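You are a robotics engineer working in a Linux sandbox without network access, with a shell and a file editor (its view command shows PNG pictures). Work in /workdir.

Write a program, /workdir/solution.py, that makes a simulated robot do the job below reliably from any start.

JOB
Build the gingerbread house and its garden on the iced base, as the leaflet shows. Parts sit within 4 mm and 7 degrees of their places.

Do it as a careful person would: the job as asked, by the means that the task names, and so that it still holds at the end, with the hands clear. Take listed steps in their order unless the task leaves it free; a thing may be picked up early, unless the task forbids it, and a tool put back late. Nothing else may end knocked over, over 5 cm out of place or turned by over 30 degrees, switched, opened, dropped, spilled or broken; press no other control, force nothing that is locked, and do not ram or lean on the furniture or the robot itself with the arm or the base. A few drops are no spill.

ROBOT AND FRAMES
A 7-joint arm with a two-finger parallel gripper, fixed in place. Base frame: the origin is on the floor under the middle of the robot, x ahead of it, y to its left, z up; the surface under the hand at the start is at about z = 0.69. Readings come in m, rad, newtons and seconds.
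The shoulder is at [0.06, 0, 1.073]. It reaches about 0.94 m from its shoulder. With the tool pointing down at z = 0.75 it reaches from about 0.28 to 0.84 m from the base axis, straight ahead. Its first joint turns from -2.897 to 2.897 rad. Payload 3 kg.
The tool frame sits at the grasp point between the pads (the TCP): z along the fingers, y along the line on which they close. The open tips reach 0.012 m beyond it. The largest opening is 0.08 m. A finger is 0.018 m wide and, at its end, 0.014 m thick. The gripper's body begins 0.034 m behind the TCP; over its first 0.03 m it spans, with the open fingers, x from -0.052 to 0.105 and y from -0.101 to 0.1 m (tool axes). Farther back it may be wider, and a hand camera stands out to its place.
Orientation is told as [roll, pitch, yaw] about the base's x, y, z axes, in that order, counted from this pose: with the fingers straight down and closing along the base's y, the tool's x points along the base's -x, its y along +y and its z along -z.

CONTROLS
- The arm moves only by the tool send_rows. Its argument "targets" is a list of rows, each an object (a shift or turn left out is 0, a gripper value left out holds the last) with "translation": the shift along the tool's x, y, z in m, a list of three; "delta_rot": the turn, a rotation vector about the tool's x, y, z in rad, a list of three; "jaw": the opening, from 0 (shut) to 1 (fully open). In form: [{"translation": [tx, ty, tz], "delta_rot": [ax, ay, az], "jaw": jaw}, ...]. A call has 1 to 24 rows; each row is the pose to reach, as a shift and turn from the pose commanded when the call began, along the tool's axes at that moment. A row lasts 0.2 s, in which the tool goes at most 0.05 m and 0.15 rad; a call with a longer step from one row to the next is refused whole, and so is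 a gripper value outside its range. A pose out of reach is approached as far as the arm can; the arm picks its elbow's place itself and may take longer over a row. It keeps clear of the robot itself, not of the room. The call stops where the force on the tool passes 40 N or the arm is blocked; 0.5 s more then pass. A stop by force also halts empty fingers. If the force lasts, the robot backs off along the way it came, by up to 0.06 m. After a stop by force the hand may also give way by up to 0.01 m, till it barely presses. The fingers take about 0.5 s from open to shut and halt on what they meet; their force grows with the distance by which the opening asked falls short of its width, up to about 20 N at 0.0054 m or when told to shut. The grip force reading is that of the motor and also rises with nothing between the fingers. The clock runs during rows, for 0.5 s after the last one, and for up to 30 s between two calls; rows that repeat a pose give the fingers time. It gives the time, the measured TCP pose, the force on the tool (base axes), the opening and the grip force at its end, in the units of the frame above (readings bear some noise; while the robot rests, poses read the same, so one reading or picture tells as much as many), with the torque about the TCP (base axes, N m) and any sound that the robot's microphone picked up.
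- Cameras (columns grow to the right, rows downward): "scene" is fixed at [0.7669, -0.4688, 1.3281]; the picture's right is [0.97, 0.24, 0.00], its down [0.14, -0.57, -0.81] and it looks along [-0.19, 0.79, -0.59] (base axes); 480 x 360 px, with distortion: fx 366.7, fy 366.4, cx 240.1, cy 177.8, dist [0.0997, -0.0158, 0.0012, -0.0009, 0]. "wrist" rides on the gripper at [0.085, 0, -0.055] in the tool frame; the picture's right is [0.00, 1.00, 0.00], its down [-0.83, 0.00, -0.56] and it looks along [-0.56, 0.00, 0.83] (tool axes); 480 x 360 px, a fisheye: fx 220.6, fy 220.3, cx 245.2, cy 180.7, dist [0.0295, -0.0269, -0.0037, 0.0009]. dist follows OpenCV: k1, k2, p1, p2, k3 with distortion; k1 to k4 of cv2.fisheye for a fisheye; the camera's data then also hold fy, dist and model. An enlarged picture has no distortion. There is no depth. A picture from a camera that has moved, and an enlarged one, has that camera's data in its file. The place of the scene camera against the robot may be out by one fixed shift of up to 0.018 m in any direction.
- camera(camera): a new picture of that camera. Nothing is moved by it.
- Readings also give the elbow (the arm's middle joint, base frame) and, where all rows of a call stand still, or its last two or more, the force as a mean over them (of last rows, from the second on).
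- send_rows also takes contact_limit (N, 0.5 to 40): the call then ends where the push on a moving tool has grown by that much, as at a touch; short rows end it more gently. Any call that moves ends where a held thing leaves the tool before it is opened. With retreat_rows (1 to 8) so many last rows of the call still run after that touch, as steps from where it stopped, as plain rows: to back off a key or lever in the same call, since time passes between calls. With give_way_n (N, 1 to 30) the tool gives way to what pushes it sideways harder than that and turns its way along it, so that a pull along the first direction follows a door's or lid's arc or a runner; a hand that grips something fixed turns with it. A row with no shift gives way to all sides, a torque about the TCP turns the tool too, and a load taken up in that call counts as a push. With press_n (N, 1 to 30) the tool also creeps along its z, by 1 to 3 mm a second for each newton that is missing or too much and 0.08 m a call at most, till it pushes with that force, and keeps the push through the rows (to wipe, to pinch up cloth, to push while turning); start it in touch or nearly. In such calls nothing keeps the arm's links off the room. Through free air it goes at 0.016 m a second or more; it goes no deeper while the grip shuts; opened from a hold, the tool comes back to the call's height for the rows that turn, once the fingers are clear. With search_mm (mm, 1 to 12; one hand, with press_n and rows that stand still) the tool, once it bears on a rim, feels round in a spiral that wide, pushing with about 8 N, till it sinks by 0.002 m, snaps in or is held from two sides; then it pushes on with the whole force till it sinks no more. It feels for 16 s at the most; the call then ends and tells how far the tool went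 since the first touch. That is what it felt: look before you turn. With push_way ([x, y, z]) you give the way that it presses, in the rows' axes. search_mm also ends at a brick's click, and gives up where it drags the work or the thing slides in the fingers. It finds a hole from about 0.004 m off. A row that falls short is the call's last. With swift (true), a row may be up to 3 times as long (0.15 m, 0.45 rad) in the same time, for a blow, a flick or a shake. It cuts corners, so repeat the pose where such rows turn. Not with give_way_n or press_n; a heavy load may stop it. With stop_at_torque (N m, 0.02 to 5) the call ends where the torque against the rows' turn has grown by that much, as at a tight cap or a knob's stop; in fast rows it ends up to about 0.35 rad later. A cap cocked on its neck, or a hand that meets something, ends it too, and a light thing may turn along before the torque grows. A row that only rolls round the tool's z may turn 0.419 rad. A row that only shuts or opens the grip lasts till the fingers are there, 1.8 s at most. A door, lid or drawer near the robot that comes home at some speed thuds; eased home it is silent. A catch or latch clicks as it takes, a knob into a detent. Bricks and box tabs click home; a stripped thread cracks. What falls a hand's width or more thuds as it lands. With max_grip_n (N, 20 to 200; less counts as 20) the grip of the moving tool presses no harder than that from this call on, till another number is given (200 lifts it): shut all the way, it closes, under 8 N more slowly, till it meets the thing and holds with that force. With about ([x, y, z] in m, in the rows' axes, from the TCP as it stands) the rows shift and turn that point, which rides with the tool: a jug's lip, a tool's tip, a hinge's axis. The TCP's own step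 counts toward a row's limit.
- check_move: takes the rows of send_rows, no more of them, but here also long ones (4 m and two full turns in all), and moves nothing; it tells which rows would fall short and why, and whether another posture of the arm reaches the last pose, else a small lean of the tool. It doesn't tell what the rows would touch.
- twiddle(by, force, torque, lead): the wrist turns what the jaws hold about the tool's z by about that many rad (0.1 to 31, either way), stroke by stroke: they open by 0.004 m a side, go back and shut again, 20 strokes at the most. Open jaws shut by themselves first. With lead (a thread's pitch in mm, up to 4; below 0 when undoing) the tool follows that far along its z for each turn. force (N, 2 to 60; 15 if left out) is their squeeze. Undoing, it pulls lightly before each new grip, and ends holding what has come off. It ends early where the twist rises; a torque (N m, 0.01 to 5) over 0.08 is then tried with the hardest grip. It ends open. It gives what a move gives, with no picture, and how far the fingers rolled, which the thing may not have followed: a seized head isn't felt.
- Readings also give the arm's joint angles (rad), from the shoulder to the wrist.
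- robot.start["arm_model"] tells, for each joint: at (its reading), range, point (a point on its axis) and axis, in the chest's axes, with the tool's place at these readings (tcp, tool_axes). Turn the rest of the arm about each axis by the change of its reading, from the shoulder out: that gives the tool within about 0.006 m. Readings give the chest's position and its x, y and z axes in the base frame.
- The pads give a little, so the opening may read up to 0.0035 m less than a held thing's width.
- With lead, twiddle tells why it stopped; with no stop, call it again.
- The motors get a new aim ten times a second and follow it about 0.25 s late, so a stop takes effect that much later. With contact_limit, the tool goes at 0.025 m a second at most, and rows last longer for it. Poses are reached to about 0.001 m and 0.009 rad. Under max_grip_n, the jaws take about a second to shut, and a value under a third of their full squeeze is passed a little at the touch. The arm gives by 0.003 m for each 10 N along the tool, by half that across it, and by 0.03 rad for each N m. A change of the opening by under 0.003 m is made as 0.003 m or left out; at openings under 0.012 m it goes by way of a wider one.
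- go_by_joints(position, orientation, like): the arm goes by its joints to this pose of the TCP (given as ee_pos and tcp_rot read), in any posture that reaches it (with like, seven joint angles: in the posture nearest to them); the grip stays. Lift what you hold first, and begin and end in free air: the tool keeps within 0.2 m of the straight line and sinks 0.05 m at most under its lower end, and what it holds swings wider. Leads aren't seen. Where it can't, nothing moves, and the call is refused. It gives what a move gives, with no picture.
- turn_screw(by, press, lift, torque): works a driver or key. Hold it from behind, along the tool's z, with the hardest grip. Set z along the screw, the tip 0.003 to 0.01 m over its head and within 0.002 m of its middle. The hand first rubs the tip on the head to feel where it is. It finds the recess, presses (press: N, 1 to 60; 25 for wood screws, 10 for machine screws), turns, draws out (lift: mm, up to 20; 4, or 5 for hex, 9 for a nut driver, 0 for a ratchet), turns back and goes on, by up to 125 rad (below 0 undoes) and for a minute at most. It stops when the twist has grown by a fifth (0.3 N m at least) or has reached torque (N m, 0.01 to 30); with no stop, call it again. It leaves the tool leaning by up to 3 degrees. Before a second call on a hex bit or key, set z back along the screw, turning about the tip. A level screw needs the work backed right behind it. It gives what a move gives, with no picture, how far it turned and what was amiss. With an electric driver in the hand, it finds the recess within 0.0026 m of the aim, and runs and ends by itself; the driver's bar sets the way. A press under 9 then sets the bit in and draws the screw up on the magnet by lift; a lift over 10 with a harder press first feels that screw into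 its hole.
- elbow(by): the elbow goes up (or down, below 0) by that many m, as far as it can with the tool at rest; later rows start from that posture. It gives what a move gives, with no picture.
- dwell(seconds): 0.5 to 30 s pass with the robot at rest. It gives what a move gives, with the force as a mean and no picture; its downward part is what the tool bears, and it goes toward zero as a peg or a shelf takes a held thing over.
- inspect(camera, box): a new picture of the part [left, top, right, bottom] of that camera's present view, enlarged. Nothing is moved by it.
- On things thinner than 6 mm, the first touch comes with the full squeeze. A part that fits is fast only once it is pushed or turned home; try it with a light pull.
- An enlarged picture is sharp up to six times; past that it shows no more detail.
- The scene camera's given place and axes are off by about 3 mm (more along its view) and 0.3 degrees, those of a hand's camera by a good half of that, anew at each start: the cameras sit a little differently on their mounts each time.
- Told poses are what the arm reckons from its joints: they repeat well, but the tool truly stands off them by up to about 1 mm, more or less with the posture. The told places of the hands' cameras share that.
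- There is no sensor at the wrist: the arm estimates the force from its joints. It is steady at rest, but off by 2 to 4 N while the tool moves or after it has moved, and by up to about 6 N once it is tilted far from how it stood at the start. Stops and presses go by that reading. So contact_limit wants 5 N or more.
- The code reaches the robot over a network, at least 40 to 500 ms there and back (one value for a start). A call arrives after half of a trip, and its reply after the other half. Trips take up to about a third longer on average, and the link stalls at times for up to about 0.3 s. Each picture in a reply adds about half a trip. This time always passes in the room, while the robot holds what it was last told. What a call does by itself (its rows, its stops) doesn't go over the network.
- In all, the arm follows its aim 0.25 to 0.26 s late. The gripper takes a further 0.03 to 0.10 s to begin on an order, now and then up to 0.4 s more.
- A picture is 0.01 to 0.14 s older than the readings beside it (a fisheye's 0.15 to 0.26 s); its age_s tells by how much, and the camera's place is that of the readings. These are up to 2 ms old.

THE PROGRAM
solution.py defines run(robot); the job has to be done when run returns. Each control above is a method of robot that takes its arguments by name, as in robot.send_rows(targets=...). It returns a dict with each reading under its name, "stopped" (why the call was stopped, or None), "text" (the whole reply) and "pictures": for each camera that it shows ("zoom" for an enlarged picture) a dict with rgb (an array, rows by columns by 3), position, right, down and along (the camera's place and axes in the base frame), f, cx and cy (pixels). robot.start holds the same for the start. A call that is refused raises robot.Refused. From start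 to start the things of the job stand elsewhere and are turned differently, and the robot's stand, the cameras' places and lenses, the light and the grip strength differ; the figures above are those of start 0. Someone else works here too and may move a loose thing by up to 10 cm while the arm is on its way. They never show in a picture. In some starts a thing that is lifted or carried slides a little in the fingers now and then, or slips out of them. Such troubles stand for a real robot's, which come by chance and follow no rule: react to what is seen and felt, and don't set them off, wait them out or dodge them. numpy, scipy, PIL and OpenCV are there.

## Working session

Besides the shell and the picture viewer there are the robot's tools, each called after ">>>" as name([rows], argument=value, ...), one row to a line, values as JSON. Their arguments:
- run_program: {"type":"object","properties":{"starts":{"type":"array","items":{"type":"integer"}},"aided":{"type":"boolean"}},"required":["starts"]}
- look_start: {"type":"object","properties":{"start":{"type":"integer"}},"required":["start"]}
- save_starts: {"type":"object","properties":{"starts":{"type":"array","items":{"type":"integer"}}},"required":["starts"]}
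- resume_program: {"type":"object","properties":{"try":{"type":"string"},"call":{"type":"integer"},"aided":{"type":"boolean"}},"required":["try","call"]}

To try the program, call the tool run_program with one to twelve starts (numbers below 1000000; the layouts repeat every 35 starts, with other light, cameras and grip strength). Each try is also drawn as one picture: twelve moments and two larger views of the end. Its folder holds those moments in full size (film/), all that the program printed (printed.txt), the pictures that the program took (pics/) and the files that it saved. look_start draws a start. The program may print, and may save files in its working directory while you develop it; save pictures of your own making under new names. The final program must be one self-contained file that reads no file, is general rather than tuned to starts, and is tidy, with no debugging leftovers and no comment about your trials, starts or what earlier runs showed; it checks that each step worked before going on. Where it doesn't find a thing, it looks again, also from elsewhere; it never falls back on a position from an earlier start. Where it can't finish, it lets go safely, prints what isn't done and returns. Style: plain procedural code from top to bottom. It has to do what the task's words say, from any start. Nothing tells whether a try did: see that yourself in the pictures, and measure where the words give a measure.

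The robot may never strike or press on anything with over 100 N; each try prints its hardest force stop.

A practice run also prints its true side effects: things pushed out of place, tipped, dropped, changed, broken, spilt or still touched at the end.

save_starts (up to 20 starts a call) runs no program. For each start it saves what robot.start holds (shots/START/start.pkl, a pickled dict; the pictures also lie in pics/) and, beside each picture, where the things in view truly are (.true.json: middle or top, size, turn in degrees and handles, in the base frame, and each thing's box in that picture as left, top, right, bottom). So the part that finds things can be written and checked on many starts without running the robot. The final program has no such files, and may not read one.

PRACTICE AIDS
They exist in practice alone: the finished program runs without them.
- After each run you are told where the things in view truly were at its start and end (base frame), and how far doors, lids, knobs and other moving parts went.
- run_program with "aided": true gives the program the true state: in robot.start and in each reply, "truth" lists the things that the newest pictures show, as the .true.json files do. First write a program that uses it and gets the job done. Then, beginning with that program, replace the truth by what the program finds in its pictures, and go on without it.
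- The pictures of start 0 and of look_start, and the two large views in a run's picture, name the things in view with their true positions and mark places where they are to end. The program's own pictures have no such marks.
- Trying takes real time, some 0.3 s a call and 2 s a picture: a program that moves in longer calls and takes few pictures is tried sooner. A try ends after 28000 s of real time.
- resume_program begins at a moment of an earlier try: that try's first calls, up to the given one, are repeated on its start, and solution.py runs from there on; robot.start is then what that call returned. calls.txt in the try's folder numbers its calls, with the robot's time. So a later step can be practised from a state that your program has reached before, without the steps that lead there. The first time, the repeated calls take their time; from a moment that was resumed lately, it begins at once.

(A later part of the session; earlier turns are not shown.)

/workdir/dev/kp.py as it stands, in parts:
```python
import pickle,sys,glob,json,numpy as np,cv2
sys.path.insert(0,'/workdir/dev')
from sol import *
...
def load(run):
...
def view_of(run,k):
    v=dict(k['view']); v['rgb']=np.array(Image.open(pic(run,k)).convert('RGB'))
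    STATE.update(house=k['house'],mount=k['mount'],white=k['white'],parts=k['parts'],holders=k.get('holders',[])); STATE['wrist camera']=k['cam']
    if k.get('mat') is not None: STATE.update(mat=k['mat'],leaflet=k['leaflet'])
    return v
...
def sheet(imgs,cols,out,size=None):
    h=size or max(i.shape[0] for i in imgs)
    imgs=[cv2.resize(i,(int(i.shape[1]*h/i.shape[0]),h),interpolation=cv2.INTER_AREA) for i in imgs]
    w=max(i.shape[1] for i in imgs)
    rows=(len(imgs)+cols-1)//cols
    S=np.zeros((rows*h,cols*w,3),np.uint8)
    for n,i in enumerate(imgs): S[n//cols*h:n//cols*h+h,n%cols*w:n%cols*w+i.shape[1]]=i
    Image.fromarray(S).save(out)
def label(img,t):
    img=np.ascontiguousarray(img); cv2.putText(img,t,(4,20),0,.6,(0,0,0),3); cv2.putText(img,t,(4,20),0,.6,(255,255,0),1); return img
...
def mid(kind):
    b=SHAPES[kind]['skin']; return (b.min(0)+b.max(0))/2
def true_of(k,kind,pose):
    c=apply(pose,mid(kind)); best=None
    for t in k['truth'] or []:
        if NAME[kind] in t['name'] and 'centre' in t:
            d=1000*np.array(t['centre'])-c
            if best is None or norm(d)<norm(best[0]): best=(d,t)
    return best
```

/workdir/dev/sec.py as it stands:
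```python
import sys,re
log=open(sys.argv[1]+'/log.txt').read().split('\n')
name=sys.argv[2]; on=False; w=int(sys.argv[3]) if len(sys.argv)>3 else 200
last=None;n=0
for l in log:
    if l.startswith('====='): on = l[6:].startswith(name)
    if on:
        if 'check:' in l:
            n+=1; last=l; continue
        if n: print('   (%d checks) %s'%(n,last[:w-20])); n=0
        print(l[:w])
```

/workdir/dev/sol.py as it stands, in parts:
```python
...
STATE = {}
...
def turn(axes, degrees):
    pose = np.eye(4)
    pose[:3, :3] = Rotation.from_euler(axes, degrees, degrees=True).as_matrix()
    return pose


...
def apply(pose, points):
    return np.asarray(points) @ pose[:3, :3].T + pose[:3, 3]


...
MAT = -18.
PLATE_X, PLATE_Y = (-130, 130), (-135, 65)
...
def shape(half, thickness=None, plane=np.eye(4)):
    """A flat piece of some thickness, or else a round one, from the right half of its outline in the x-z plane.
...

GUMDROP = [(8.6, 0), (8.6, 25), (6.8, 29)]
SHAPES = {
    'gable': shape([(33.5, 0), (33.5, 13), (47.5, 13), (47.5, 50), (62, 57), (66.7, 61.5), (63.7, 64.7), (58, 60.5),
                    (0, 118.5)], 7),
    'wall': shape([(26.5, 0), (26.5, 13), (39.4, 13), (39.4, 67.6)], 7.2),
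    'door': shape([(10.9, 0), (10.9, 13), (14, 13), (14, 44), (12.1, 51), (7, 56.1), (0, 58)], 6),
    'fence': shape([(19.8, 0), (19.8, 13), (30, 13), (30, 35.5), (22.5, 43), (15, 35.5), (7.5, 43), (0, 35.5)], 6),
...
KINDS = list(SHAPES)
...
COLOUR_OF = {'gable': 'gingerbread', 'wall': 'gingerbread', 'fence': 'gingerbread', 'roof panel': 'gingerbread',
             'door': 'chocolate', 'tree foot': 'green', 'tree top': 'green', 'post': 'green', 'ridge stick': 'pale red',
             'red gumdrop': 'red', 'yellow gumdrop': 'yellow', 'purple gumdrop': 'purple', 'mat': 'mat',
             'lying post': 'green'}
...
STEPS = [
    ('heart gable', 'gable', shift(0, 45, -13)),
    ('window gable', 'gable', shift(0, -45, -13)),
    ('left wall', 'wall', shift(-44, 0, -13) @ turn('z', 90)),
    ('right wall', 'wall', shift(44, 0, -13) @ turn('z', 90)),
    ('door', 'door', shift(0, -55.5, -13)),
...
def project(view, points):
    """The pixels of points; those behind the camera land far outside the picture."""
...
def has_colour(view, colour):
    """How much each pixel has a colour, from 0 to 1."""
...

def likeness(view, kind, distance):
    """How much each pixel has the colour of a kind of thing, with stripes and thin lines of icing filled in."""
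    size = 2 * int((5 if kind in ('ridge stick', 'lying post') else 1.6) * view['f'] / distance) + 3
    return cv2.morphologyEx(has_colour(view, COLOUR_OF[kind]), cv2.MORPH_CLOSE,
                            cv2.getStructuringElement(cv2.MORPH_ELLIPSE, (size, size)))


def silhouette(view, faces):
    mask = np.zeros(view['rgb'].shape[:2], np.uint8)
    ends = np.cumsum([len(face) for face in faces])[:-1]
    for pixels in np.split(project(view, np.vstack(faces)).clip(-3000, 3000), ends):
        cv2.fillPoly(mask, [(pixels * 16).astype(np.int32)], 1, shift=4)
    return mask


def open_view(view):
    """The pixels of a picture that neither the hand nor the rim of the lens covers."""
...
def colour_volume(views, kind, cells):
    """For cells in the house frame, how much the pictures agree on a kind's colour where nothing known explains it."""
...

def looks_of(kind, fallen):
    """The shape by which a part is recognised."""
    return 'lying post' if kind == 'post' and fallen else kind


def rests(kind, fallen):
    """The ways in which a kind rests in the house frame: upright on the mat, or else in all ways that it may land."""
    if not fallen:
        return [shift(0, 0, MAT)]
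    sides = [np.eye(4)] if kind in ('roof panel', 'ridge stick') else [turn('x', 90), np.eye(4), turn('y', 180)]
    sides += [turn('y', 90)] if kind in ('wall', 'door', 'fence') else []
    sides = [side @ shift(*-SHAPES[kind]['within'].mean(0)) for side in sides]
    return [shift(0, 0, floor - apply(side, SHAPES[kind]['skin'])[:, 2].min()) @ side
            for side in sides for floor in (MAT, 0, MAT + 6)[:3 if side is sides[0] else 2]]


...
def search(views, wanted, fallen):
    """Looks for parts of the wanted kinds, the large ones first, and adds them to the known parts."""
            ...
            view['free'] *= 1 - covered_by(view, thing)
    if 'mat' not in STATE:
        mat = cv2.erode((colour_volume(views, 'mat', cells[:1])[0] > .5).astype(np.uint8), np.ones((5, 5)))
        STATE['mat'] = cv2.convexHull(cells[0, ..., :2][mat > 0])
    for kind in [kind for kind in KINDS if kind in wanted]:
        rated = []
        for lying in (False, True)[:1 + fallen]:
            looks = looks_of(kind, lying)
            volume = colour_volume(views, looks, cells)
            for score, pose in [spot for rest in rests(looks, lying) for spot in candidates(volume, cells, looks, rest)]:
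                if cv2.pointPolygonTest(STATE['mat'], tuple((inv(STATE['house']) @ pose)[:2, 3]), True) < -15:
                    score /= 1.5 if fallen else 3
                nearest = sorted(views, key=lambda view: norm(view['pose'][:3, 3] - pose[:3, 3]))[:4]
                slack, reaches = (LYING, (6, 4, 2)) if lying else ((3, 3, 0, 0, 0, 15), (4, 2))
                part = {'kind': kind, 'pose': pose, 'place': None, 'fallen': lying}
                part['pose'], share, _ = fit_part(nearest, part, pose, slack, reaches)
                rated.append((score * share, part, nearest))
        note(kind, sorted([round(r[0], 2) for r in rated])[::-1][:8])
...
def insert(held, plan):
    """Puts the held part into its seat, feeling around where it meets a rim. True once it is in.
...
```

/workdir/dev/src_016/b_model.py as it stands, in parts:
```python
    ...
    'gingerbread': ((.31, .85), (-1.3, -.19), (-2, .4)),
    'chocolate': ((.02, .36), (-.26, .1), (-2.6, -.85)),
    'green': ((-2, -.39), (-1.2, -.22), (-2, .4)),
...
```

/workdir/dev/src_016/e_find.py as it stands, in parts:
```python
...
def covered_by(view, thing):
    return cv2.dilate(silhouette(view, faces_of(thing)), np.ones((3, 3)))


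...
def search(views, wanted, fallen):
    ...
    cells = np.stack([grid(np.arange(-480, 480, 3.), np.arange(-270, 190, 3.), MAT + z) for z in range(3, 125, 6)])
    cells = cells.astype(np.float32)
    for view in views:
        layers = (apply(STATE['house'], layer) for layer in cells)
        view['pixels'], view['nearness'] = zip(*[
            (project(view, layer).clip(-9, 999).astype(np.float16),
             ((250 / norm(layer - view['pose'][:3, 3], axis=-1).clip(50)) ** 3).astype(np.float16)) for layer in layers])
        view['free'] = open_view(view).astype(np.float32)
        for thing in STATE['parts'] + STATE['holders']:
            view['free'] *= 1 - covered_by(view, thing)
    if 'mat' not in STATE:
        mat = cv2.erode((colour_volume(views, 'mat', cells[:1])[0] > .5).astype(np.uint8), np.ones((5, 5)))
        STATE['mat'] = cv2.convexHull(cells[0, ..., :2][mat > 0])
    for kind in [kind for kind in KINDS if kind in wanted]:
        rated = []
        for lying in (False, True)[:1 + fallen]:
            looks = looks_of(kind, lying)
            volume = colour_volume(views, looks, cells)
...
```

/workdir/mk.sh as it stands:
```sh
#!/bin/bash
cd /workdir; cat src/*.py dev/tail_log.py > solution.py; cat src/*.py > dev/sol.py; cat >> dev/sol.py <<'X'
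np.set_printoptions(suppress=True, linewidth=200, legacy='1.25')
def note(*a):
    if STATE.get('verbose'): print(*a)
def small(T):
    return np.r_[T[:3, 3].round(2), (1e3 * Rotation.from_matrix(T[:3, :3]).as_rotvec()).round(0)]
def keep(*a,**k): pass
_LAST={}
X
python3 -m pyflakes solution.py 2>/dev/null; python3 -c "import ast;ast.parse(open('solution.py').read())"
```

```bash
cd /workdir; python3 - <<'X'
s=open('src/b_model.py').read()
s=s.replace("GUMDROP = [(8.6, 0), (8.6, 25), (6.8, 29)]","GUMDROP = [(8.1, 0), (8.8, 1), (8.8, 22), (6.5, 27.5), (3, 29.2)]")
open('src/b_model.py','w').write(s)
s=open('src/e_find.py').read()
old=s[s.index("def likeness("):s.index("def silhouette(")]
new='''def likeness(view, kind, distance):
    """How much each pixel has the colour of a kind of thing, with stripes and lines of icing filled in.

    Dark seams are not taken for chocolate.
    """
    def disc(radius):
        return cv2.getStructuringElement(cv2.MORPH_ELLIPSE, [2 * int(radius * view['f'] / distance) + 3] * 2)

    image = has_colour(view, COLOUR_OF[kind])
    if kind == 'door':
        image = cv2.morphologyEx(image, cv2.MORPH_OPEN, disc(.3))
    return cv2.morphologyEx(image, cv2.MORPH_CLOSE, disc(5 if kind in ('ridge stick', 'lying post', 'door') else 1.6))


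'''
s=s.replace(old,new)
s=s.replace('''def looks_of(kind, fallen):''','''def vacant(cells):
    """Which cells in the house frame are not within the base, the walls of the house or a known thing."""
    solids = [(np.eye(4), (PLATE_X[0], PLATE_Y[0], MAT), (PLATE_X[1], PLATE_Y[1], 0))]
    if sum(part['place'] is not None for part in STATE['parts']) >= 4:
        solids.append((np.eye(4), (-48, -49, 0), (48, 49, 100)))
    for part in STATE['parts']:
        body = SHAPES[part['kind']]['edges']
        solids.append((inv(part['pose']) @ STATE['house'], body.min(0), body.max(0)))
    empty = np.ones(cells.shape[:3], bool)
    for pose, low, high in solids:
        local = apply(pose.astype(np.float32), cells)
        empty &= ((local < low) | (local > high)).any(-1)
    return empty


def looks_of(kind, fallen):''')
s=s.replace("volume = colour_volume(views, looks, cells)\n","volume = colour_volume(views, looks, cells) * (vacant(cells) if fallen else 1)\n")
s=s.replace('''    sides = [np.eye(4)] if kind in ('roof panel', 'ridge stick') else [turn('x', 90), np.eye(4), turn('y', 180)]
''','''    sides = [np.eye(4)] if kind in ('roof panel', 'ridge stick') else [turn('x', 90), np.eye(4)]
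''')
open('src/e_find.py','w').write(s)
X
./mk.sh
cat > dev/t23.py <<'X'
import sys,time; sys.path.insert(0,'/workdir/dev')
from kp import *
import sol, itertools
# replays the searches for fallen parts
want=sys.argv[1]
for run in sys.argv[2:]:
    run=run.rstrip('/').split('/')[-1]; K=load(run); seen=set()
    for lab,g in itertools.groupby(K,lambda k:(k['label'],len(k['parts']))):
        g=list(g)
        if lab[0]!='survey' or not lab[1]: continue
        k=g[0]; have=[p['kind'] for p in k['parts']]
        placed=sum(p['place'] is not None for p in k['parts'])
        miss=[q for q in KINDS if have.count(q)<[s[1] for s in STEPS].count(q) and want in q]
        prev=K[[id(x) for x in K].index(id(k))-1].get('kind')
        if prev not in miss or prev in seen and want!='': continue
        seen.add(prev); g=g[:5]
        V=[view_of(run,x) for x in g]; STATE['parts']=list(k['parts']); log=[]; sol.note=lambda *a:log.append(a)
        t0=time.time(); search(V,[prev],True); o='none'
        if len(STATE['parts'])>len(k['parts']):
            p=STATE['parts'][-1]; r=[true_of(x,prev,p['pose']) for x in g]; r=[x for x in r if x]
            o='%s tilt %.0f'%(apply(inv(STATE['house'])@p['pose'],mid(prev)).round(),np.degrees(np.arccos(p['pose'][2,2])))+(' err %s true tilt %s'%(r[0][0].round(),r[0][1]['tilt']) if r else ' no truth')
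        print(run,k['call'],prev,'%.0fs'%(time.time()-t0),log[0][1][:4],o)
X
(python3 dev/t18.py runs/016_* runs/015_start{1,2,3,4,6} 2>&1 | sed 's/gable.*dooor/door/; s/fence.*//') & python3 dev/t23.py door runs/016_*; wait
```

```text
016_start15 244 door 8s [0.46, 0.38, 0.37, 0.34] [-30.  13.  30.] tilt 5 err [-73. -49. -16.] true tilt 90
016_start16 290 door 5s [0.12, 0.1, 0.07, 0.07] none
016_start17 220 door 6s [0.41, 0.38, 0.25, 0.2] [-204.  111.   11.] tilt 0 err [-1. -0. -0.] true tilt 0
016_start2 237 door 8s [0.44, 0.42, 0.31, 0.31] [-209.  -47.  -10.] tilt 81 err [ 2. -2.  4.] true tilt 106
016_start7 226 door 7s [0.21, 0.2, 0.16, 0.15] none
016_start8 226 door 5s [0.2, 0.18, 0.14, 0.13] none
016_start15 19 19s [] door 0.55/0.07 
016_start16 19 20s [] door 0.60/0.04 
016_start17 19 18s [] door 0.30/0.00 
016_start2 19 19s [] door 0.55/0.07 
016_start7 19 19s [] door 0.65/0.06 
016_start8 19 19s [] door 0.58/0.00 
015_start1 19 20s [] door 0.50/0.14 
015_start2 19 20s [] door 0.59/0.08 
015_start3 19 19s [] door 0.58/0.06 
015_start4 19 17s [] door 0.67/0.00 
015_start6 19 18s [] door 0.68/0.09 
```

```bash
cd /workdir; cat > dev/t20.py <<'X'
import sys,time; sys.path.insert(0,'/workdir/dev')
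from kp import *
import sol
kind=sys.argv[1]; ims=[];m=[]
for a in sys.argv[2:]:
    run,call=a.split(':'); k=[k for k in load(run) if k['call']>=int(call)][0]
    v=view_of(run,k); ims.append(label(v['rgb'].copy(),a[4:]))
    m.append(np.dstack([255*likeness(v,kind,250),255*likeness(v,kind,250),255*has_colour(v,COLOUR_OF[kind])]).astype(np.uint8))
sheet(ims+m,len(ims),'/tmp/a.png',400)
X
python3 dev/t20.py door 016_start16:290 016_start7:226 016_start8:226
```

```text
(no output)
```

View /tmp/a.png

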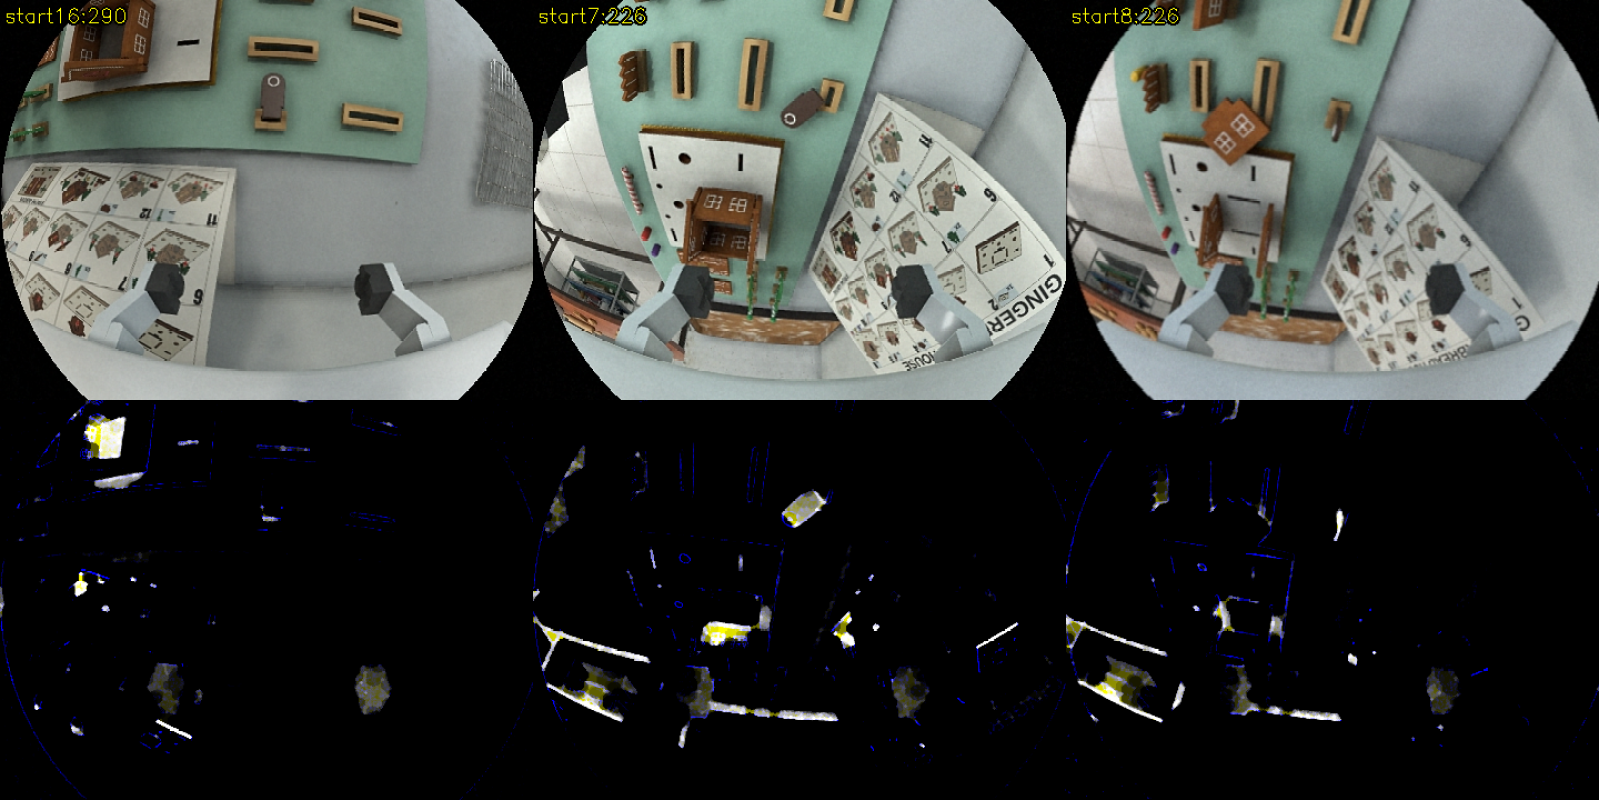

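```bash
cd /workdir; cat > dev/t24.py <<'X'
import sys,time; sys.path.insert(0,'/workdir/dev')
from kp import *
for run in sys.argv[1:]:
    run=run.rstrip('/').split('/')[-1]; o=[]
    for k in load(run):
        t=[t for t in k['truth'] or [] if 'door' in t['name'] and t.get('tilt',0)>60]
        if t and k['label'] in('survey','look') and k['view']['camera']=='wrist':
            v=view_of(run,k); c=1000*np.array(t[0]['centre']); px=project(v,c).round().astype(int)
            if not(5<px[0]<v['rgb'].shape[1]-5 and 5<px[1]<v['rgb'].shape[0]-5) or not open_view(v)[px[1],px[0]]: continue
            logs=np.log((v['rgb'][px[1]-1:px[1]+2,px[0]-1:px[0]+2].mean((0,1))+8)/(STATE['white']['wrist']+8))
            if norm(c-v['pose'][:3,3])<340: o.append((logs[0]-logs[1],logs[2]-logs[1],logs.max()))
    if o: print(run,len(o),STATE['white']['wrist'],'\n',np.percentile(o,[3,15,50,85,97],axis=0).T.round(2))
X
python3 dev/t24.py runs/016_start{2,7,15,16,17} runs/014_start1
```

```text
016_start2 15 [189. 185. 170.] 
 [[ 0.16  0.18  0.2   0.21  0.22]
 [-0.12 -0.11 -0.09 -0.08 -0.07]
 [-1.27 -1.21 -1.14 -1.11 -1.09]]
016_start7 19 [187.  191.5 182. ] 
 [[ 0.06  0.1   0.19  0.23  0.24]
 [-0.11 -0.1  -0.05  0.02  0.02]
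 [-1.23 -1.15 -1.09 -0.64 -0.5 ]]
016_start15 72 [191. 191. 181.] 
 [[ 0.08  0.1   0.14  0.21  0.44]
 [-0.43 -0.11 -0.06 -0.04 -0.02]
 [-1.23 -1.11 -0.92 -0.67 -0.31]]
016_start16 31 [159. 159. 148.] 
 [[ 0.11  0.16  0.18  0.24  0.27]
 [-0.12 -0.1  -0.06 -0.03 -0.  ]
 [-1.11 -1.07 -0.91 -0.76 -0.61]]
016_start17 55 [157. 158. 146.] 
 [[ 0.07  0.09  0.13  0.17  0.19]
 [-0.1  -0.07 -0.05 -0.03 -0.02]
 [-1.01 -0.91 -0.77 -0.64 -0.54]]
014_start1 29 [175. 171. 163.] 
 [[ 0.12  0.15  0.23  0.33  0.38]
 [-0.21 -0.19 -0.1  -0.04 -0.02]
 [-1.34 -1.3  -1.24 -1.05 -0.91]]
```

```bash
cd /workdir; sed -i "s/'chocolate': ((.02, .36), (-.26, .1), (-2.6, -.85))/'chocolate': ((.04, .38), (-.26, .1), (-2.6, -.45))/" src/b_model.py; python3 - <<'X'
s=open('/workdir/src/e_find.py').read()
s=s.replace("for thing in STATE['parts'] + STATE['holders']:\n            view['free'] *= 1 - covered_by(view, thing)","for part in STATE['parts']:\n            view['free'] *= 1 - covered_by(view, part)")
open('/workdir/src/e_find.py','w').write(s)
X
./mk.sh; (python3 dev/t18.py runs/016_* runs/015_start{1,2,3,4,6} 2>&1 | sed 's/gable.*dooor/door/; s/fence.*//') & python3 dev/t23.py '' runs/016_start{2,7,16,17}; wait
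```

```text
016_start15 19 21s ['door 0.1 5'] door 0.55/0.10 
016_start16 19 20s [] door 0.70/0.07 
016_start17 19 18s ['door 0.7 3'] door 0.52/0.03 
016_start2 19 18s [] door 0.50/0.06 
016_start7 19 19s [] door 0.64/0.06 
016_start8 19 19s [] door 0.59/0.09 
015_start1 19 18s [] door 0.45/0.06 
015_start2 19 21s [] door 0.56/0.06 
015_start3 19 20s [] door 0.66/0.15 
015_start4 19 19s [] door 0.66/0.04 
015_start6 19 20s [] door 0.65/0.06 
016_start2 237 door 9s [0.78, 0.7, 0.66, 0.46] [-208.  -47.  -10.] tilt 109 err [ 1. -0.  4.] true tilt 106
016_start2 435 roof panel 8s [0.7, 0.69, 0.65, 0.57] [319. -74.  -6.] tilt 0 err [-1. -1. -0.] true tilt 0
016_start2 508 roof panel 7s [0.68, 0.66, 0.66, 0.57] [206. -74.  -6.] tilt 0 err [-1. -0. -0.] true tilt 0
016_start2 573 ridge stick 10s [0.84, 0.79, 0.79, 0.57] [   5. -191.  -13.] tilt 0 err [-0.  0.  1.] true tilt 35
016_start2 662 red gumdrop 5s [0.85, 0.47, 0.25, 0.15] [-86. -70.  14.] tilt 5 err [-0. -1.  0.] true tilt 0
016_start2 825 purple gumdrop 5s [0.91, 0.47, 0.26, 0.13] [107. -85.  15.] tilt 0 err [-1. -0. -1.] true tilt 0
016_start2 977 fence 6s [0.86, 0.32, 0.27, 0.23] [-89. -99.   1.] tilt 89 err [0. 0. 2.] true tilt 90
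016_start7 226 door 10s [0.61, 0.48, 0.4, 0.36] [-183.   80.   -9.] tilt 103 err [ 0. -0.  0.] true tilt 99
016_start7 259 door 10s [0.54, 0.5, 0.42, 0.33] [-183.   80.   -7.] tilt 96 err [ 1. -1. -1.] true tilt 99
016_start7 292 door 9s [0.8, 0.78, 0.77, 0.51] [-185.   82.   -6.] tilt 87 err [-2. -2. -2.] true tilt 99
016_start7 315 door 10s [0.55, 0.52, 0.39, 0.33] [-185.   82.   -7.] tilt 82 err [-2. -3. -1.] true tilt 99
016_start7 348 door 9s [0.7, 0.69, 0.57, 0.5] [-185.   83.   -9.] tilt 91 err [-3. -3.  1.] true tilt 99
016_start7 381 door 9s [0.76, 0.74, 0.71, 0.56] [-184.   82.   -8.] tilt 82 err [-1. -2. -1.] true tilt 99
016_start7 524 tree top 8s [0.78, 0.74, 0.58, 0.22] [181.   3. -16.] tilt 92 err [1. 0. 0.] true tilt 90
016_start7 702 ridge stick 4s [] none
016_start7 954 yellow gumdrop 6s [0.81, 0.81, 0.7, 0.46] [-351. -154.   -3.] tilt 0 no truth
016_start7 1077 purple gumdrop 5s [0.96, 0.53, 0.24, 0.23] [ 93. -77.   8.] tilt 85 err [-1. -0.  1.] true tilt 90
016_start16 152 wall 6s [0.5, 0.48, 0.46, 0.29] [-184.  -20.   16.] tilt 0 err [ 0. -1. -0.] true tilt 0
016_start16 290 door 9s [0.62, 0.61, 0.45, 0.34] [-206.   83.  -10.] tilt 101 err [-1. -2.  3.] true tilt 104
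016_start16 320 door 10s [0.79, 0.79, 0.67, 0.65] [-207.   84.  -10.] tilt 97 err [-1. -4.  2.] true tilt 104
016_start16 353 door 9s [0.66, 0.63, 0.55, 0.5] [-206.   84.   -9.] tilt 93 err [-1. -4.  2.] true tilt 104
016_start16 386 door 11s [0.71, 0.7, 0.6, 0.53] [-207.   85.  -10.] tilt 82 err [-2. -5.  3.] true tilt 104
016_start16 419 door 10s [0.74, 0.72, 0.62, 0.55] [-206.   85.   -9.] tilt 85 err [-2. -4.  1.] true tilt 104
016_start16 452 door 11s [0.73, 0.7, 0.6, 0.57] [-206.   85.   -9.] tilt 86 err [-2. -4.  2.] true tilt 104
016_start16 589 tree top 5s [0.42, 0.41, 0.28] [290.  41.  19.] tilt 0 err [-1. -1.  0.] true tilt 0
016_start16 663 roof panel 8s [0.81, 0.7, 0.68, 0.44] [212.  14.  10.] tilt 1 err [  0.  -1. -16.] true tilt 180
016_start16 837 roof panel 8s [0.8, 0.8, 0.74, 0.67] [227. -98.  -8.] tilt 3 err [ 0. -1.  3.] true tilt 0
016_start16 944 ridge stick 5s [0.75, 0.51, 0.42, 0.19] [-105.  -43.    6.] tilt 0 no truth
016_start16 1006 ridge stick 4s [0.01] none
016_start16 1066 ridge stick 4s [] none
016_start16 1136 ridge stick 4s [] none
016_start16 1206 ridge stick 4s [] none
016_start16 1266 ridge stick 3s [] none
016_start16 1376 yellow gumdrop 4s [0.85, 0.48, 0.37, 0.22] [ -2. -92.   8.] tilt 16 no truth
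016_start16 1441 yellow gumdrop 5s [0.97, 0.84, 0.69, 0.56] [ 336. -160.   -9.] tilt 90 no truth
016_start16 1566 yellow gumdrop 5s [0.97, 0.85, 0.61, 0.53] [354. -86. -10.] tilt 90 no truth
016_start16 1643 purple gumdrop 4s [0.9, 0.9, 0.64, 0.49] [ 170. -186.   -2.] tilt 1 no truth
016_start16 1830 purple gumdrop 4s [0.57, 0.4] [102. -71.  31.] tilt 12 err [ 0. -1. -1.] true tilt 13
016_start16 2055 purple gumdrop 4s [0.66, 0.47] [116. -70.  27.] tilt 12 no truth
016_start16 2778 post 5s [0.12, 0.1, 0.08, 0.07] none
016_start17 220 door 7s [0.59, 0.52, 0.36, 0.23] [-204.  110.   11.] tilt 0 err [-0.  0. -0.] true tilt 0
016_start17 256 door 8s [0.61, 0.46, 0.41, 0.24] [-110.  -17.   11.] tilt 95 err [-3.  1.  2.] true tilt 90
016_start17 279 door 6s [0.56, 0.44, 0.43, 0.33] [-111.  -19.   14.] tilt 93 err [-1.  2.  0.] true tilt 90
016_start17 312 door 6s [0.51, 0.46, 0.39, 0.33] [-111.  -19.   14.] tilt 95 err [-1.  1. -0.] true tilt 90
016_start17 345 door 5s [0.56, 0.48, 0.47, 0.41] [-111.  -19.   13.] tilt 92 err [-1.  1.  1.] true tilt 90
016_start17 378 door 8s [0.47, 0.41, 0.39, 0.37] [-112.  -19.   13.] tilt 90 err [-0.  0.  1.] true tilt 90
016_start17 574 roof panel 7s [0.49, 0.46, 0.44, 0.32] [193. -68. -12.] tilt 2 err [-1.  0.  6.] true tilt 0
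016_start17 660 roof panel 5s [0.5, 0.49, 0.46, 0.37] [212. -43. -12.] tilt 6 err [-2.  1.  6.] true tilt 0
016_start17 741 ridge stick 7s [0.73, 0.69, 0.65, 0.41] [  -9. -167.  -14.] tilt 1 err [0. 0. 2.] true tilt 134
016_start17 822 red gumdrop 5s [0.87, 0.43, 0.25, 0.13] [-62. -85.  15.] tilt 0 err [ 0.  0. -1.] true tilt 0
016_start17 999 yellow gumdrop 6s [0.87, 0.87, 0.61, 0.52] [-360.   23.   -3.] tilt 2 no truth
016_start17 1034 yellow gumdrop 7s [0.85, 0.84, 0.63, 0.55] [-234.  -17.   -1.] tilt 2 err [-0.  0. -3.] true tilt 0
016_start17 1150 post 6s [0.08, 0.08, 0.07, 0.06] none
016_start17 1280 post 5s [0.09, 0.08, 0.07, 0.06] none
016_start17 1373 fence 8s [0.65, 0.63, 0.54, 0.39] [-239.  -95.  -12.] tilt 85 err [-1. -0.  2.] true tilt 74
```

```bash
cd /workdir; python3 dev/t20.py post 016_start17:1150 016_start17:1156 016_start16:2778;  for s in 15 16 17 8; do python3 dev/sec.py runs/016_start$s 'right post' | grep LOST;  done
```

```text
LOST 2142.6 [  37. -120.   68.]
LOST 3730.5 [  37. -119.   91.]
LOST 2005.2 [341.  25.  90.]
```

View /tmp/a.png

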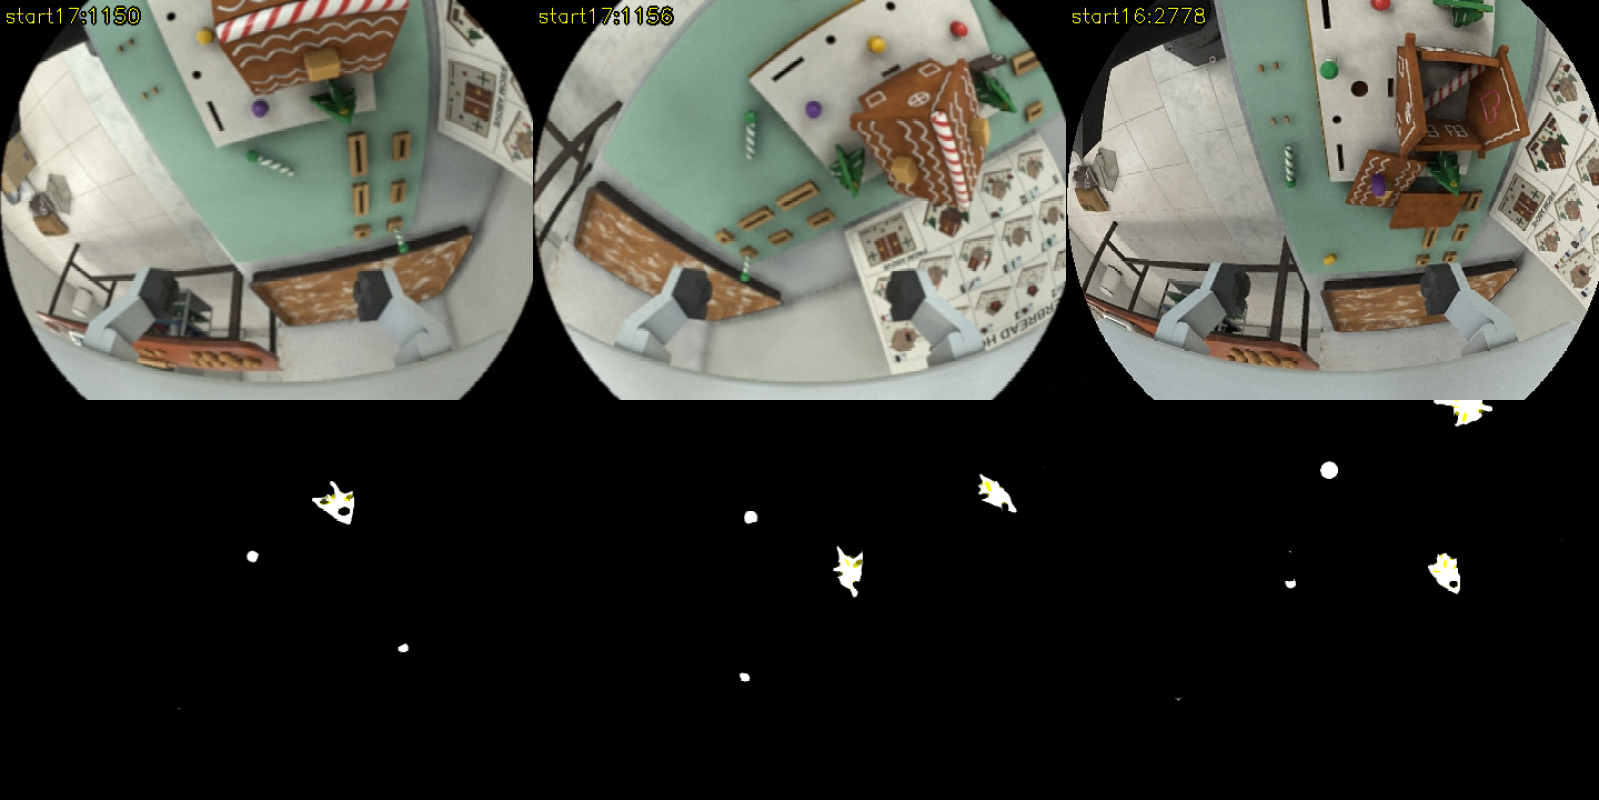

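```bash
cd /workdir; for f in runs/012_start0/log.txt runs/014_start1/log.txt runs/015_start12/log.txt runs/015_start6/log.txt; do echo $f; grep -B7 "left the tool" $f | grep -E "=====|left the tool|plan " | cut -c1-170 | head -6; done; grep -B3 -A2 "left the tool" runs/008_start18/printed.txt | cut -c1-250 | head -12; for s in 2 7 8 15 16 17; do grep -c "left the tool" runs/016_start$s/log.txt; done
```

```text
runs/012_start0/log.txt
===== right wall 0 246.7
plan 2.2 6 1 0 room 10.0 9.9
plan 1.6 6 1 0 room 10.0 9.9
  #219 send_rows: stopped in row 9: the held thing left the tool; the commanded pose is now the measured one {"joints allow a turn about the tool's z of": [2.967, -3.316]
carried False 0.0 stopped in row 9: the held thing left the tool; the commanded pose is now the measured one [0.461, 0.225, 0.374, 2.283, -0.131, 0.651, -0.838]
stopped in row 9: the held thing left the tool; the commanded pose is now the measured one
runs/014_start1/log.txt
===== door 0 227.2
plan 1 14.9 [10.   8.2] 28 [ 0. 11. 38.] [ 598. -106.  740.  178.   30.] [ 432. -311.  745.  180.   30.] final
plan 1 13.9 [10.   8.2] 28 [ 0. 11. 38.] [ 598. -106.  740.  180.   30.] [ 432. -311.  745.  180.   30.] final
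  #193 send_rows: stopped in row 16: the held thing left the tool; the command {'heard': 'thud'}
runs/015_start12/log.txt
===== right roof panel 0 522.8
plan 1 0.0 [7.4 7.4] 22 [ 0.  0. 23.] [675. 138. 725. 135.  -0.] [531. 386. 816. 135. -45.] final
plan 1 0.0 [7.4 7.4] 22 [ 0.  0. 23.] [675. 138. 725. 135.  -0.] [531. 386. 816. 135. -45.] final
  #390 send_rows: stopped in row 5: the held thing left the tool; the commande {'heard': 'thud'}
runs/015_start6/log.txt
===== red gumdrop 0 665.0
plan 1 2.5 [9.9 7.1] 17 [ 0.  0. 25.] [481.  28. 727.  75. -12.] [424. 261. 732.   0. -12.] final
plan 1 2.3 [9.9 7.1] 17 [ 0.  0. 25.] [481.  28. 727.  75. -12.] [424. 261. 732.   0. -12.] final
  #448 send_rows: stopped in row 7: the held thing left the tool; the commande {}
goto [0.303  0.3806 0.7861] err [-0.72 -0.41 -7.9 ] [-28.3  21.2   3.3] None [0.6, 1.5, 7.8] 0.0059 25.7 [0.883, 0.351, 0.099, 2.512, -0.103, 0.318, 1.857]
jgo [0.5324 0.0809 1.1303] err [-0.37  0.11  0.38] [ 1.4 -3.9 -2.2] None [-0.4, 0.1, 0.0] 0.0059 [-0.197, -0.157, 0.592, 2.129, -0.607, 1.414, 0.476]
jgo [0.5326 0.0808 1.1306] err [-0.17  0.01  0.68] [ 0.5 -4.5 -4.1] None [-2.1, -1.6, -0.2] 0.0059 [-0.065, -0.143, 0.468, 2.126, -0.627, 1.429, -1.079]
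jgo [0.3689 0.3391 0.9876] err [ 65.18 -41.91  27.6 ] [ 71.2 159.  646.4] the held thing left the tool; the commanded pose is now the measured one [-0.4, 0.2, 1.0] 0.0 [0.279, -0.11, 0.506, 2.389, 0.223, 0.97, 0.778]
goto [0.3052 0.3858 0.7916] err [-1.   0.9 -0.3] [-4.2  1.4  5. ] None [0.1, -1.3, 0.1] 0.0 19.9 [0.813, 0.34, 0.143, 2.548, -0.286, 0.204, 2.005]
goto [0.3072 0.3857 0.7778] err [1.  0.8 1.9] [ 4.2 -7.1 -0. ] None [0.2, -0.7, 5.7] 0.0 20.0 [0.983, 0.38, 0.003, 2.548, -0.11, 0.143, 1.88]
--
0.0045 25.8
goto [0.4332 0.4966 0.7771] err [-1.33 -1.08 -6.9 ] [ 14.9 -19.1   3.4] None [0.3, -0.5, 15.0] 0.0045 26.0 [0.986, 0.67, -0.058, 1.934, 0.058, 0.517, 1.674]
jgo [0.5334 0.0773 1.1264] err [ 0.33 -0.19  0.23] [1.9 2.2 0.8] None [-0.7, -0.4, -0.5] 0.0045 [-0.201, -0.154, 0.588, 2.136, -0.613, 1.405, 0.471]
jgo [0.533  0.0769 1.1262] err [-0.07 -0.59  0.03] [ 32.6 -34.4 -65.4] the held thing left the tool; the commanded pose is now the measured one [-1.5, -0.3, -0.2] 0.0 [-0.073, -0.143, 0.459, 2.129, -0.602, 1.414, -1.028]
jgo [0.4349 0.498  0.9607] err [0.37 0.32 0.7 ] [-3.5  3.5  1.4] None [-0.6, -0.9, 0.2] 0.0 [1.215, 0.361, -0.312, 1.897, 0.138, 0.911, 1.618]
0
0
0
0
0
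3
```

```bash
cd /workdir; grep -E "=====|left the tool|plan 1|LOST|DROPPED" runs/016_start17/log.txt | grep -B3 -A1 "left the tool" | cut -c1-170; ls runs | wc -l; for d in runs/01[2-6]_*; do n=$(grep -c "left the tool" $d/log.txt 2>/dev/null); [ "$n" != 0 ] && echo $d $n; done; grep -n "grip\|GRIP" runs/012_start0/log.txt | head -8 | cut -c1-200
```

```text
===== left roof panel 0 879.6
plan 1 0.2 [7.4 7.4] 22 [ 0.  0. 23.] [668.   4. 725. -45.  -0.   0.] [541. 235. 816. -45. -45.   0.] final
plan 1 0.0 [7.4 7.4] 22 [ 0.  0. 23.] [664.   7. 725. -45.  -0.   0.] [541. 235. 816. -45. -45.   0.] final
  #547 send_rows: stopped in row 5: the held thing left the tool; the commande {}
===== left roof panel 1 899.7
--
===== red gumdrop 0 1292.0
plan 1 2.4 [9.9 7.1] 17 [ 0.  0. 25.] [516.  -8. 727. -60. -12.   0.] [459. 226. 732.   0. -12.   0.] final
plan 1 2.2 [9.9 7.1] 17 [ 0.  0. 25.] [516.  -8. 727. -59. -12.   0.] [459. 226. 732.   0. -12.   0.] final
  #815 send_rows: stopped in row 13: the held thing left the tool; the command {}
LOST 1318.2 [-96. -65. 118.]
--
===== yellow gumdrop 1 1701.1
plan 1 6.8 [9.9 6. ] 17 [ 0.  0. 25.] [333. 475. 727. 160. -30.  -0.] [508. 141. 732.  60. -30.  -0.] final
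plan 1 6.7 [9.9 6. ] 17 [ 0.  0. 25.] [333. 475. 727. 159. -30.  -0.] [508. 141. 732.  60. -30.  -0.] final
  #1025 send_rows: stopped in row 11: the held thing left the tool; the command {'heard': 'thud'}
LOST 1728.6 [-196.  -30.  146.]
62
runs/012_start0 3
runs/014_start1 1
runs/015_start12 1
runs/015_start6 1
runs/016_start17 3
19:grip [0.16 0.06 0.22 5.   2.   5.  ] 7.5 19.9 [-1.6, 0.0, 1.6] [0.888, 0.764, 0.164, 1.691, -0.173, 0.702, -1.215]
30:grip [ 0.25 -0.12  0.14  0.   -1.   -3.  ] 7.5 20.3 [1.3, 1.1, 2.0] [0.709, 0.55, 0.148, 2.096, -0.155, 0.506, -1.388]
42:grip [ 0.14  0.31 -0.54  2.    3.    3.  ] 7.3 20.1 [-0.8, -1.0, 0.5] [0.642, 0.496, 0.194, 2.367, -0.325, 0.302, -1.23]
95:grip [-0.26 -0.52  0.65  5.   -4.    5.  ] 7.5 20.3 [-0.5, 0.1, -0.4] [0.716, 0.606, 0.335, 2.185, -0.476, 0.414, -0.916]
117:grip [ 0.46 -0.3  -0.29 -0.   -0.   -3.  ] 26.8 19.6 [-0.2, 1.1, 0.8] [0.817, 0.885, -0.143, 1.717, -1.705, -0.127, -1.438]
168:grip [-0.17  0.35  0.12  3.   -1.    6.  ] 5.7 19.8 [-1.5, -1.1, -0.3] [0.148, 1.126, 0.199, 1.147, -0.229, 0.887, -1.974]
219:grip [-0.25 -0.09 -0.5   4.    7.   -0.  ] 5.6 19.8 [-1.0, 0.2, -0.2] [0.195, 1.223, 0.052, 1.005, -0.55, 0.768, -1.777]
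272:grip [ 0.04 -0.02 -0.13  5.   -3.    6.  ] 21.2 19.9 [-0.5, -0.4, 0.2] [-0.155, 0.799, 0.265, 1.908, -0.403, 0.483, -1.96]
```

```bash
cd /workdir; python3 - <<'X'
import sys; sys.path.insert(0,'/workdir/dev')
from kp import *
for k in load('012_start0'):
    if 'held' in k and k['kind']=='wall': print(k['call'],k['label'],inv(k['held'])[:3,3].round(1),k['held'][2,2].round(2))
X
grep -B3 -A3 "left the tool" runs/012_start0/log.txt | cut -c1-200; sed -n 215,222p runs/012_start0/calls.txt | cut -c1-200
```

```text
118 lifted [-0.1  0.  60.5] -1.0
125 hover [-0.1  0.  60.5] -1.0
126 hover base [-0.1  0.  60.5] -1.0
127 hover scene [-0.1  0.  60.5] -1.0
218 lifted [ 0.3  0.  59.3] -1.0
spots [306. 485. 762. 135.   0.] [603. 245. 767.  45.   0.]
settled 3 [-0.18 -0.56  0.65]
grip [-0.26 -0.52  0.65  5.   -4.    5.  ] 7.5 20.3 [-0.5, 0.1, -0.4] [0.716, 0.606, 0.335, 2.185, -0.476, 0.414, -0.916]
  #219 send_rows: stopped in row 9: the held thing left the tool; the commanded pose is now the measured one {"joints allow a turn about the tool's z of": [2.967, -3.316], 'stopped in row 9': 'the hel
carried False 0.0 stopped in row 9: the held thing left the tool; the commanded pose is now the measured one [0.461, 0.225, 0.374, 2.283, -0.131, 0.651, -0.838]
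time_s: 268.9
ee_pos: [0.4159, 0.3955, 0.9014]
tcp_rot: [0.002, -0.004, 1.766]
--
joints allow a turn about the tool's z of: [2.967, -3.316]
chest position: [-0.0001, 0.0, 1.0731]
chest axes: [[1.0, -0.0001, 0.0], [0.0001, 1.0, 0.0], [0.0, 0.0, 1.0]]
stopped in row 9: the held thing left the tool; the commanded pose is now the measured one
===== door 0 268.9
plan 7.5 22 0 1 room 10.0 7.8
look 0.66 [ 0.38  0.22  0.    0.   -0.   28.  ]
215 262.8 s send_rows
216 264.4 s send_rows
217 266.1 s send_rows
218 266.2 s inspect
219 268.9 s send_rows
220 269.9 s elbow
221 270.5 s check_move
222 270.8 s check_move
```

```bash
cd /workdir; grep -n -B6 -A3 "passed\|40 N\|blocked" runs/016_start*/log.txt | grep -v check | cut -c1-220 | head -50; grep -n -B4 -A2 "passed\|40 N\|blocked" runs/015_start*/log.txt | grep -v check | cut -c1-220 | head -30
```

```text
runs/016_start8/log.txt-224-PICK FAILED [ -3.97   2.28 -39.9  -10.   -13.     5.  ] 24.9
runs/016_start8/log.txt-225-===== ridge stick 3 1219.3
runs/016_start8/log.txt-226-unwind [ 0.49  0.34 -0.02  2.42 -0.39  0.26  1.16] [ 509.  241. 1059.] [0.443, -0.157, 0.077, 2.318, -0.134, 0.862, 0.92]
runs/016_start8/log.txt-227-unwound [ 430.  198. 1073.] [0.494, -0.387, -0.003, 2.471, 0.0, 1.056, -0.789]
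runs/016_start8/log.txt-228-look 4 [(0.51, array([ -4.81,   1.19,  -4.84,  10.  , 182.  , 188.  ]))]
runs/016_start8/log.txt-229-plan 1 19.8 [ 5.4 10.2] 12 [-24.   0.  18.] [515. 233. 745.  -7. -18.   0.] [590. 152. 842.  45. -20.  -0.] final
runs/016_start8/log.txt:230:  #941 send_rows: stopped in row 17: the force on the tool passed its limit at {'stops so far': '1, the hardest at 40 N'}
runs/016_start8/log.txt-231-===== ridge stick 4 1252.5
runs/016_start8/log.txt-232-unwind [ 0.9   0.48 -0.45  2.46 -0.64 -0.02  1.29] [ 504.  234. 1060.] [0.815, -0.239, -0.284, 2.428, -0.398, 0.726, 0.932]
runs/016_start8/log.txt-233-unwound [ 432.  195. 1073.] [0.483, -0.387, -0.002, 2.471, 0.003, 1.058, -0.789]
--
runs/016_start8/log.txt-262-look 4 [(0.69, array([-0.45, -0.35,  0.16, 49.  , -3.  , -7.  ])), (0.74, array([  1.96,  -0.81,   2.6 , -13.  ,  20.  ,  59.  ]))]
runs/016_start8/log.txt-263-plan 1 1.6 [9.9 9. ] 17 [-4.  0. 25.] [546. -43. 727.  15.  -3.  -0.] [491. 189. 732.  30.  -0.  -0.] final
runs/016_start8/log.txt-264-there 0.96 110
runs/016_start8/log.txt-265-grip [-0.8   0.22  0.77  1.    2.   -4.  ] 16.8 [-0.478, 0.618, 0.265, 2.34, -0.703, 0.199, 0.164]
runs/016_start8/log.txt-266-carried 16.8 [-0.162, 0.501, 0.464, 2.417, -0.705, 0.344, 0.403]
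runs/016_start8/log.txt-267-base [ 0.58 -0.65  0.   -0.   -0.   -0.  ] 233 240
runs/016_start8/log.txt:268:  #1035 send_rows: stopped in row 9: the force on the tool changed by as much a {'stops so far': '1, the hardest at 40 N'}
runs/016_start8/log.txt-269-lower (0, 0) [0.1 0.3 8.3] True [2.6, 0.3, 1.3] 16.8
runs/016_start8/log.txt-270-base [-0.08  0.26  0.   -0.   -0.   -0.  ] 217 223
runs/016_start8/log.txt-271-stands 2 0.94 108 5.0
--
runs/016_start8/log.txt-304-look 4 [(0.68, array([  1.81,   0.77,   2.95,  16.  , -65.  ,   4.  ])), (0.63, array([   1.87,    0.43,    0.68,    2.  ,  -73.  , -148.  ]))]
runs/016_start8/log.txt-305-plan 1 4.7 [9.9 6.3] 17 [ 0.  0. 25.] [465. 148. 745.  76. -19.  -1.] [543. 106. 732.  45. -18.  -0.] final
runs/016_start8/log.txt-306-there 0.83 117
runs/016_start8/log.txt-307-grip [-0.37 -0.22  0.53 -1.    0.   -3.  ] 16.8 [-0.384, 0.618, 0.4, 2.55, -0.946, -0.122, -0.447]
runs/016_start8/log.txt-308-carried 16.8 [-0.325, 0.562, 0.337, 2.456, -0.707, -0.091, -0.124]
runs/016_start8/log.txt-309-base [ 0.32 -1.07 -0.   -0.   -0.   -1.  ] 211 223
runs/016_start8/log.txt:310:  #1133 send_rows: stopped in row 3: the force on the tool changed by as much a {'stops so far': '1, the hardest at 40 N'}
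runs/016_start8/log.txt-311-lower (0, 0) [ 1.8  1.7 36.6] True [0.5, 0.4, 1.8] 16.8
runs/016_start8/log.txt:312:  #1139 send_rows: stopped in row 19: the force on the tool changed by as much  {'stops so far': '1, the hardest at 40 N'}
runs/016_start8/log.txt-313-lower (0, -6) [-3.8 -4.2 34.6] True [2.7, 0.7, 0.6] 16.8
runs/016_start8/log.txt:314:  #1142 send_rows: stopped in row 4: the force on the tool changed by as much a {'stops so far': '1, the hardest at 40 N'}
runs/016_start8/log.txt-315-lower (0, 0) [-0.  -0.  36.3] True [1.2, 0.6, -0.1] 16.8
runs/016_start8/log.txt:316:  #1149 send_rows: stopped in row 5: the force on the tool changed by as much a {'stops so far': '1, the hardest at 40 N'}
runs/016_start8/log.txt-317-lower (0, 1.3) [ 0.7  0.5 37.2] True [2.6, 2.3, 2.0] 16.8
runs/016_start8/log.txt:318:  #1153 send_rows: stopped in row 7: the force on the tool changed by as much a {'stops so far': '1, the hardest at 40 N'}
runs/016_start8/log.txt-319-lower (0, -1.3) [-1.  -0.5 35.6] True [2.6, -0.5, -1.1] 16.8
runs/016_start8/log.txt:320:  #1160 send_rows: stopped in row 5: the force on the tool changed by as much a {'stops so far': '1, the hardest at 40 N'}
runs/016_start8/log.txt-321-lower (2, 0) [ 2.6 -1.8 36.3] True [1.7, 0.4, 1.8] 16.8
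runs/016_start8/log.txt:322:  #1167 send_rows: stopped in row 5: the force on the tool changed by as much a {'stops so far': '1, the hardest at 40 N'}
runs/016_start8/log.txt-323-lower (-2, 0) [-0.7  1.4 36.9] True [-0.3, 0.3, 1.2] 16.8
runs/016_start8/log.txt:324:  #1171 send_rows: stopped in row 5: the force on the tool changed by as much a {'stops so far': '1, the hardest at 40 N'}
runs/016_start8/log.txt-325-lower (0, 2.6) [ 2.5  1.7 37.6] True [1.6, 0.0, 2.0] 16.8
runs/016_start8/log.txt:326:  #1178 send_rows: stopped in row 7: the force on the tool changed by as much a {'stops so far': '1, the hardest at 40 N'}
runs/016_start8/log.txt-327-lower (0, -2.6) [-1.  -2.2 35.6] True [0.6, 0.4, 0.8] 16.8
runs/016_start8/log.txt:328:  #1185 send_rows: stopped in row 6: the force on the tool changed by as much a {'stops so far': '1, the hardest at 40 N'}
runs/016_start8/log.txt-329-lower (2, 1.5) [ 3.4 -0.3 37. ] True [1.2, 1.0, 2.0] 16.8
runs/016_start8/log.txt:330:  #1192 send_rows: stopped in row 7: the force on the tool changed by as much a {'stops so far': '1, the hardest at 40 N'}
runs/016_start8/log.txt-331-lower (-2, -1.5) [-2.2  0.8 36.2] True [1.4, 0.4, 1.5] 16.8
runs/015_start3/log.txt-258-grip [ 0.66 -0.35  0.38 -8.   -2.   -3.  ] 5.4 [0.55, 0.705, 0.496, 2.335, -0.658, 0.171, -0.775]
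runs/015_start3/log.txt-259-carried 5.4 [-0.557, 0.661, 0.757, 2.316, -0.571, 0.522, -1.717]
runs/015_start3/log.txt-260-base [ 0.65 -0.48  0.   -0.    0.    2.  ] 59 61
runs/015_start3/log.txt-261-lower (0, 0) [ 0.4  0.2 -0.2] False [0.8, -1.2, 3.0] 5.4
runs/015_start3/log.txt:262:  #717 send_rows: stopped in row 1: the force on the tool passed its limit at  {'mean force': [-0.53, -2.2, 7.49], 'stops so far': '1, the hardest at 40 N'}
runs/015_start3/log.txt-263-base [ 0.12  0.69  0.   -0.    0.    4.  ] 80 80
runs/015_start3/log.txt-264-there 0.93 197
```

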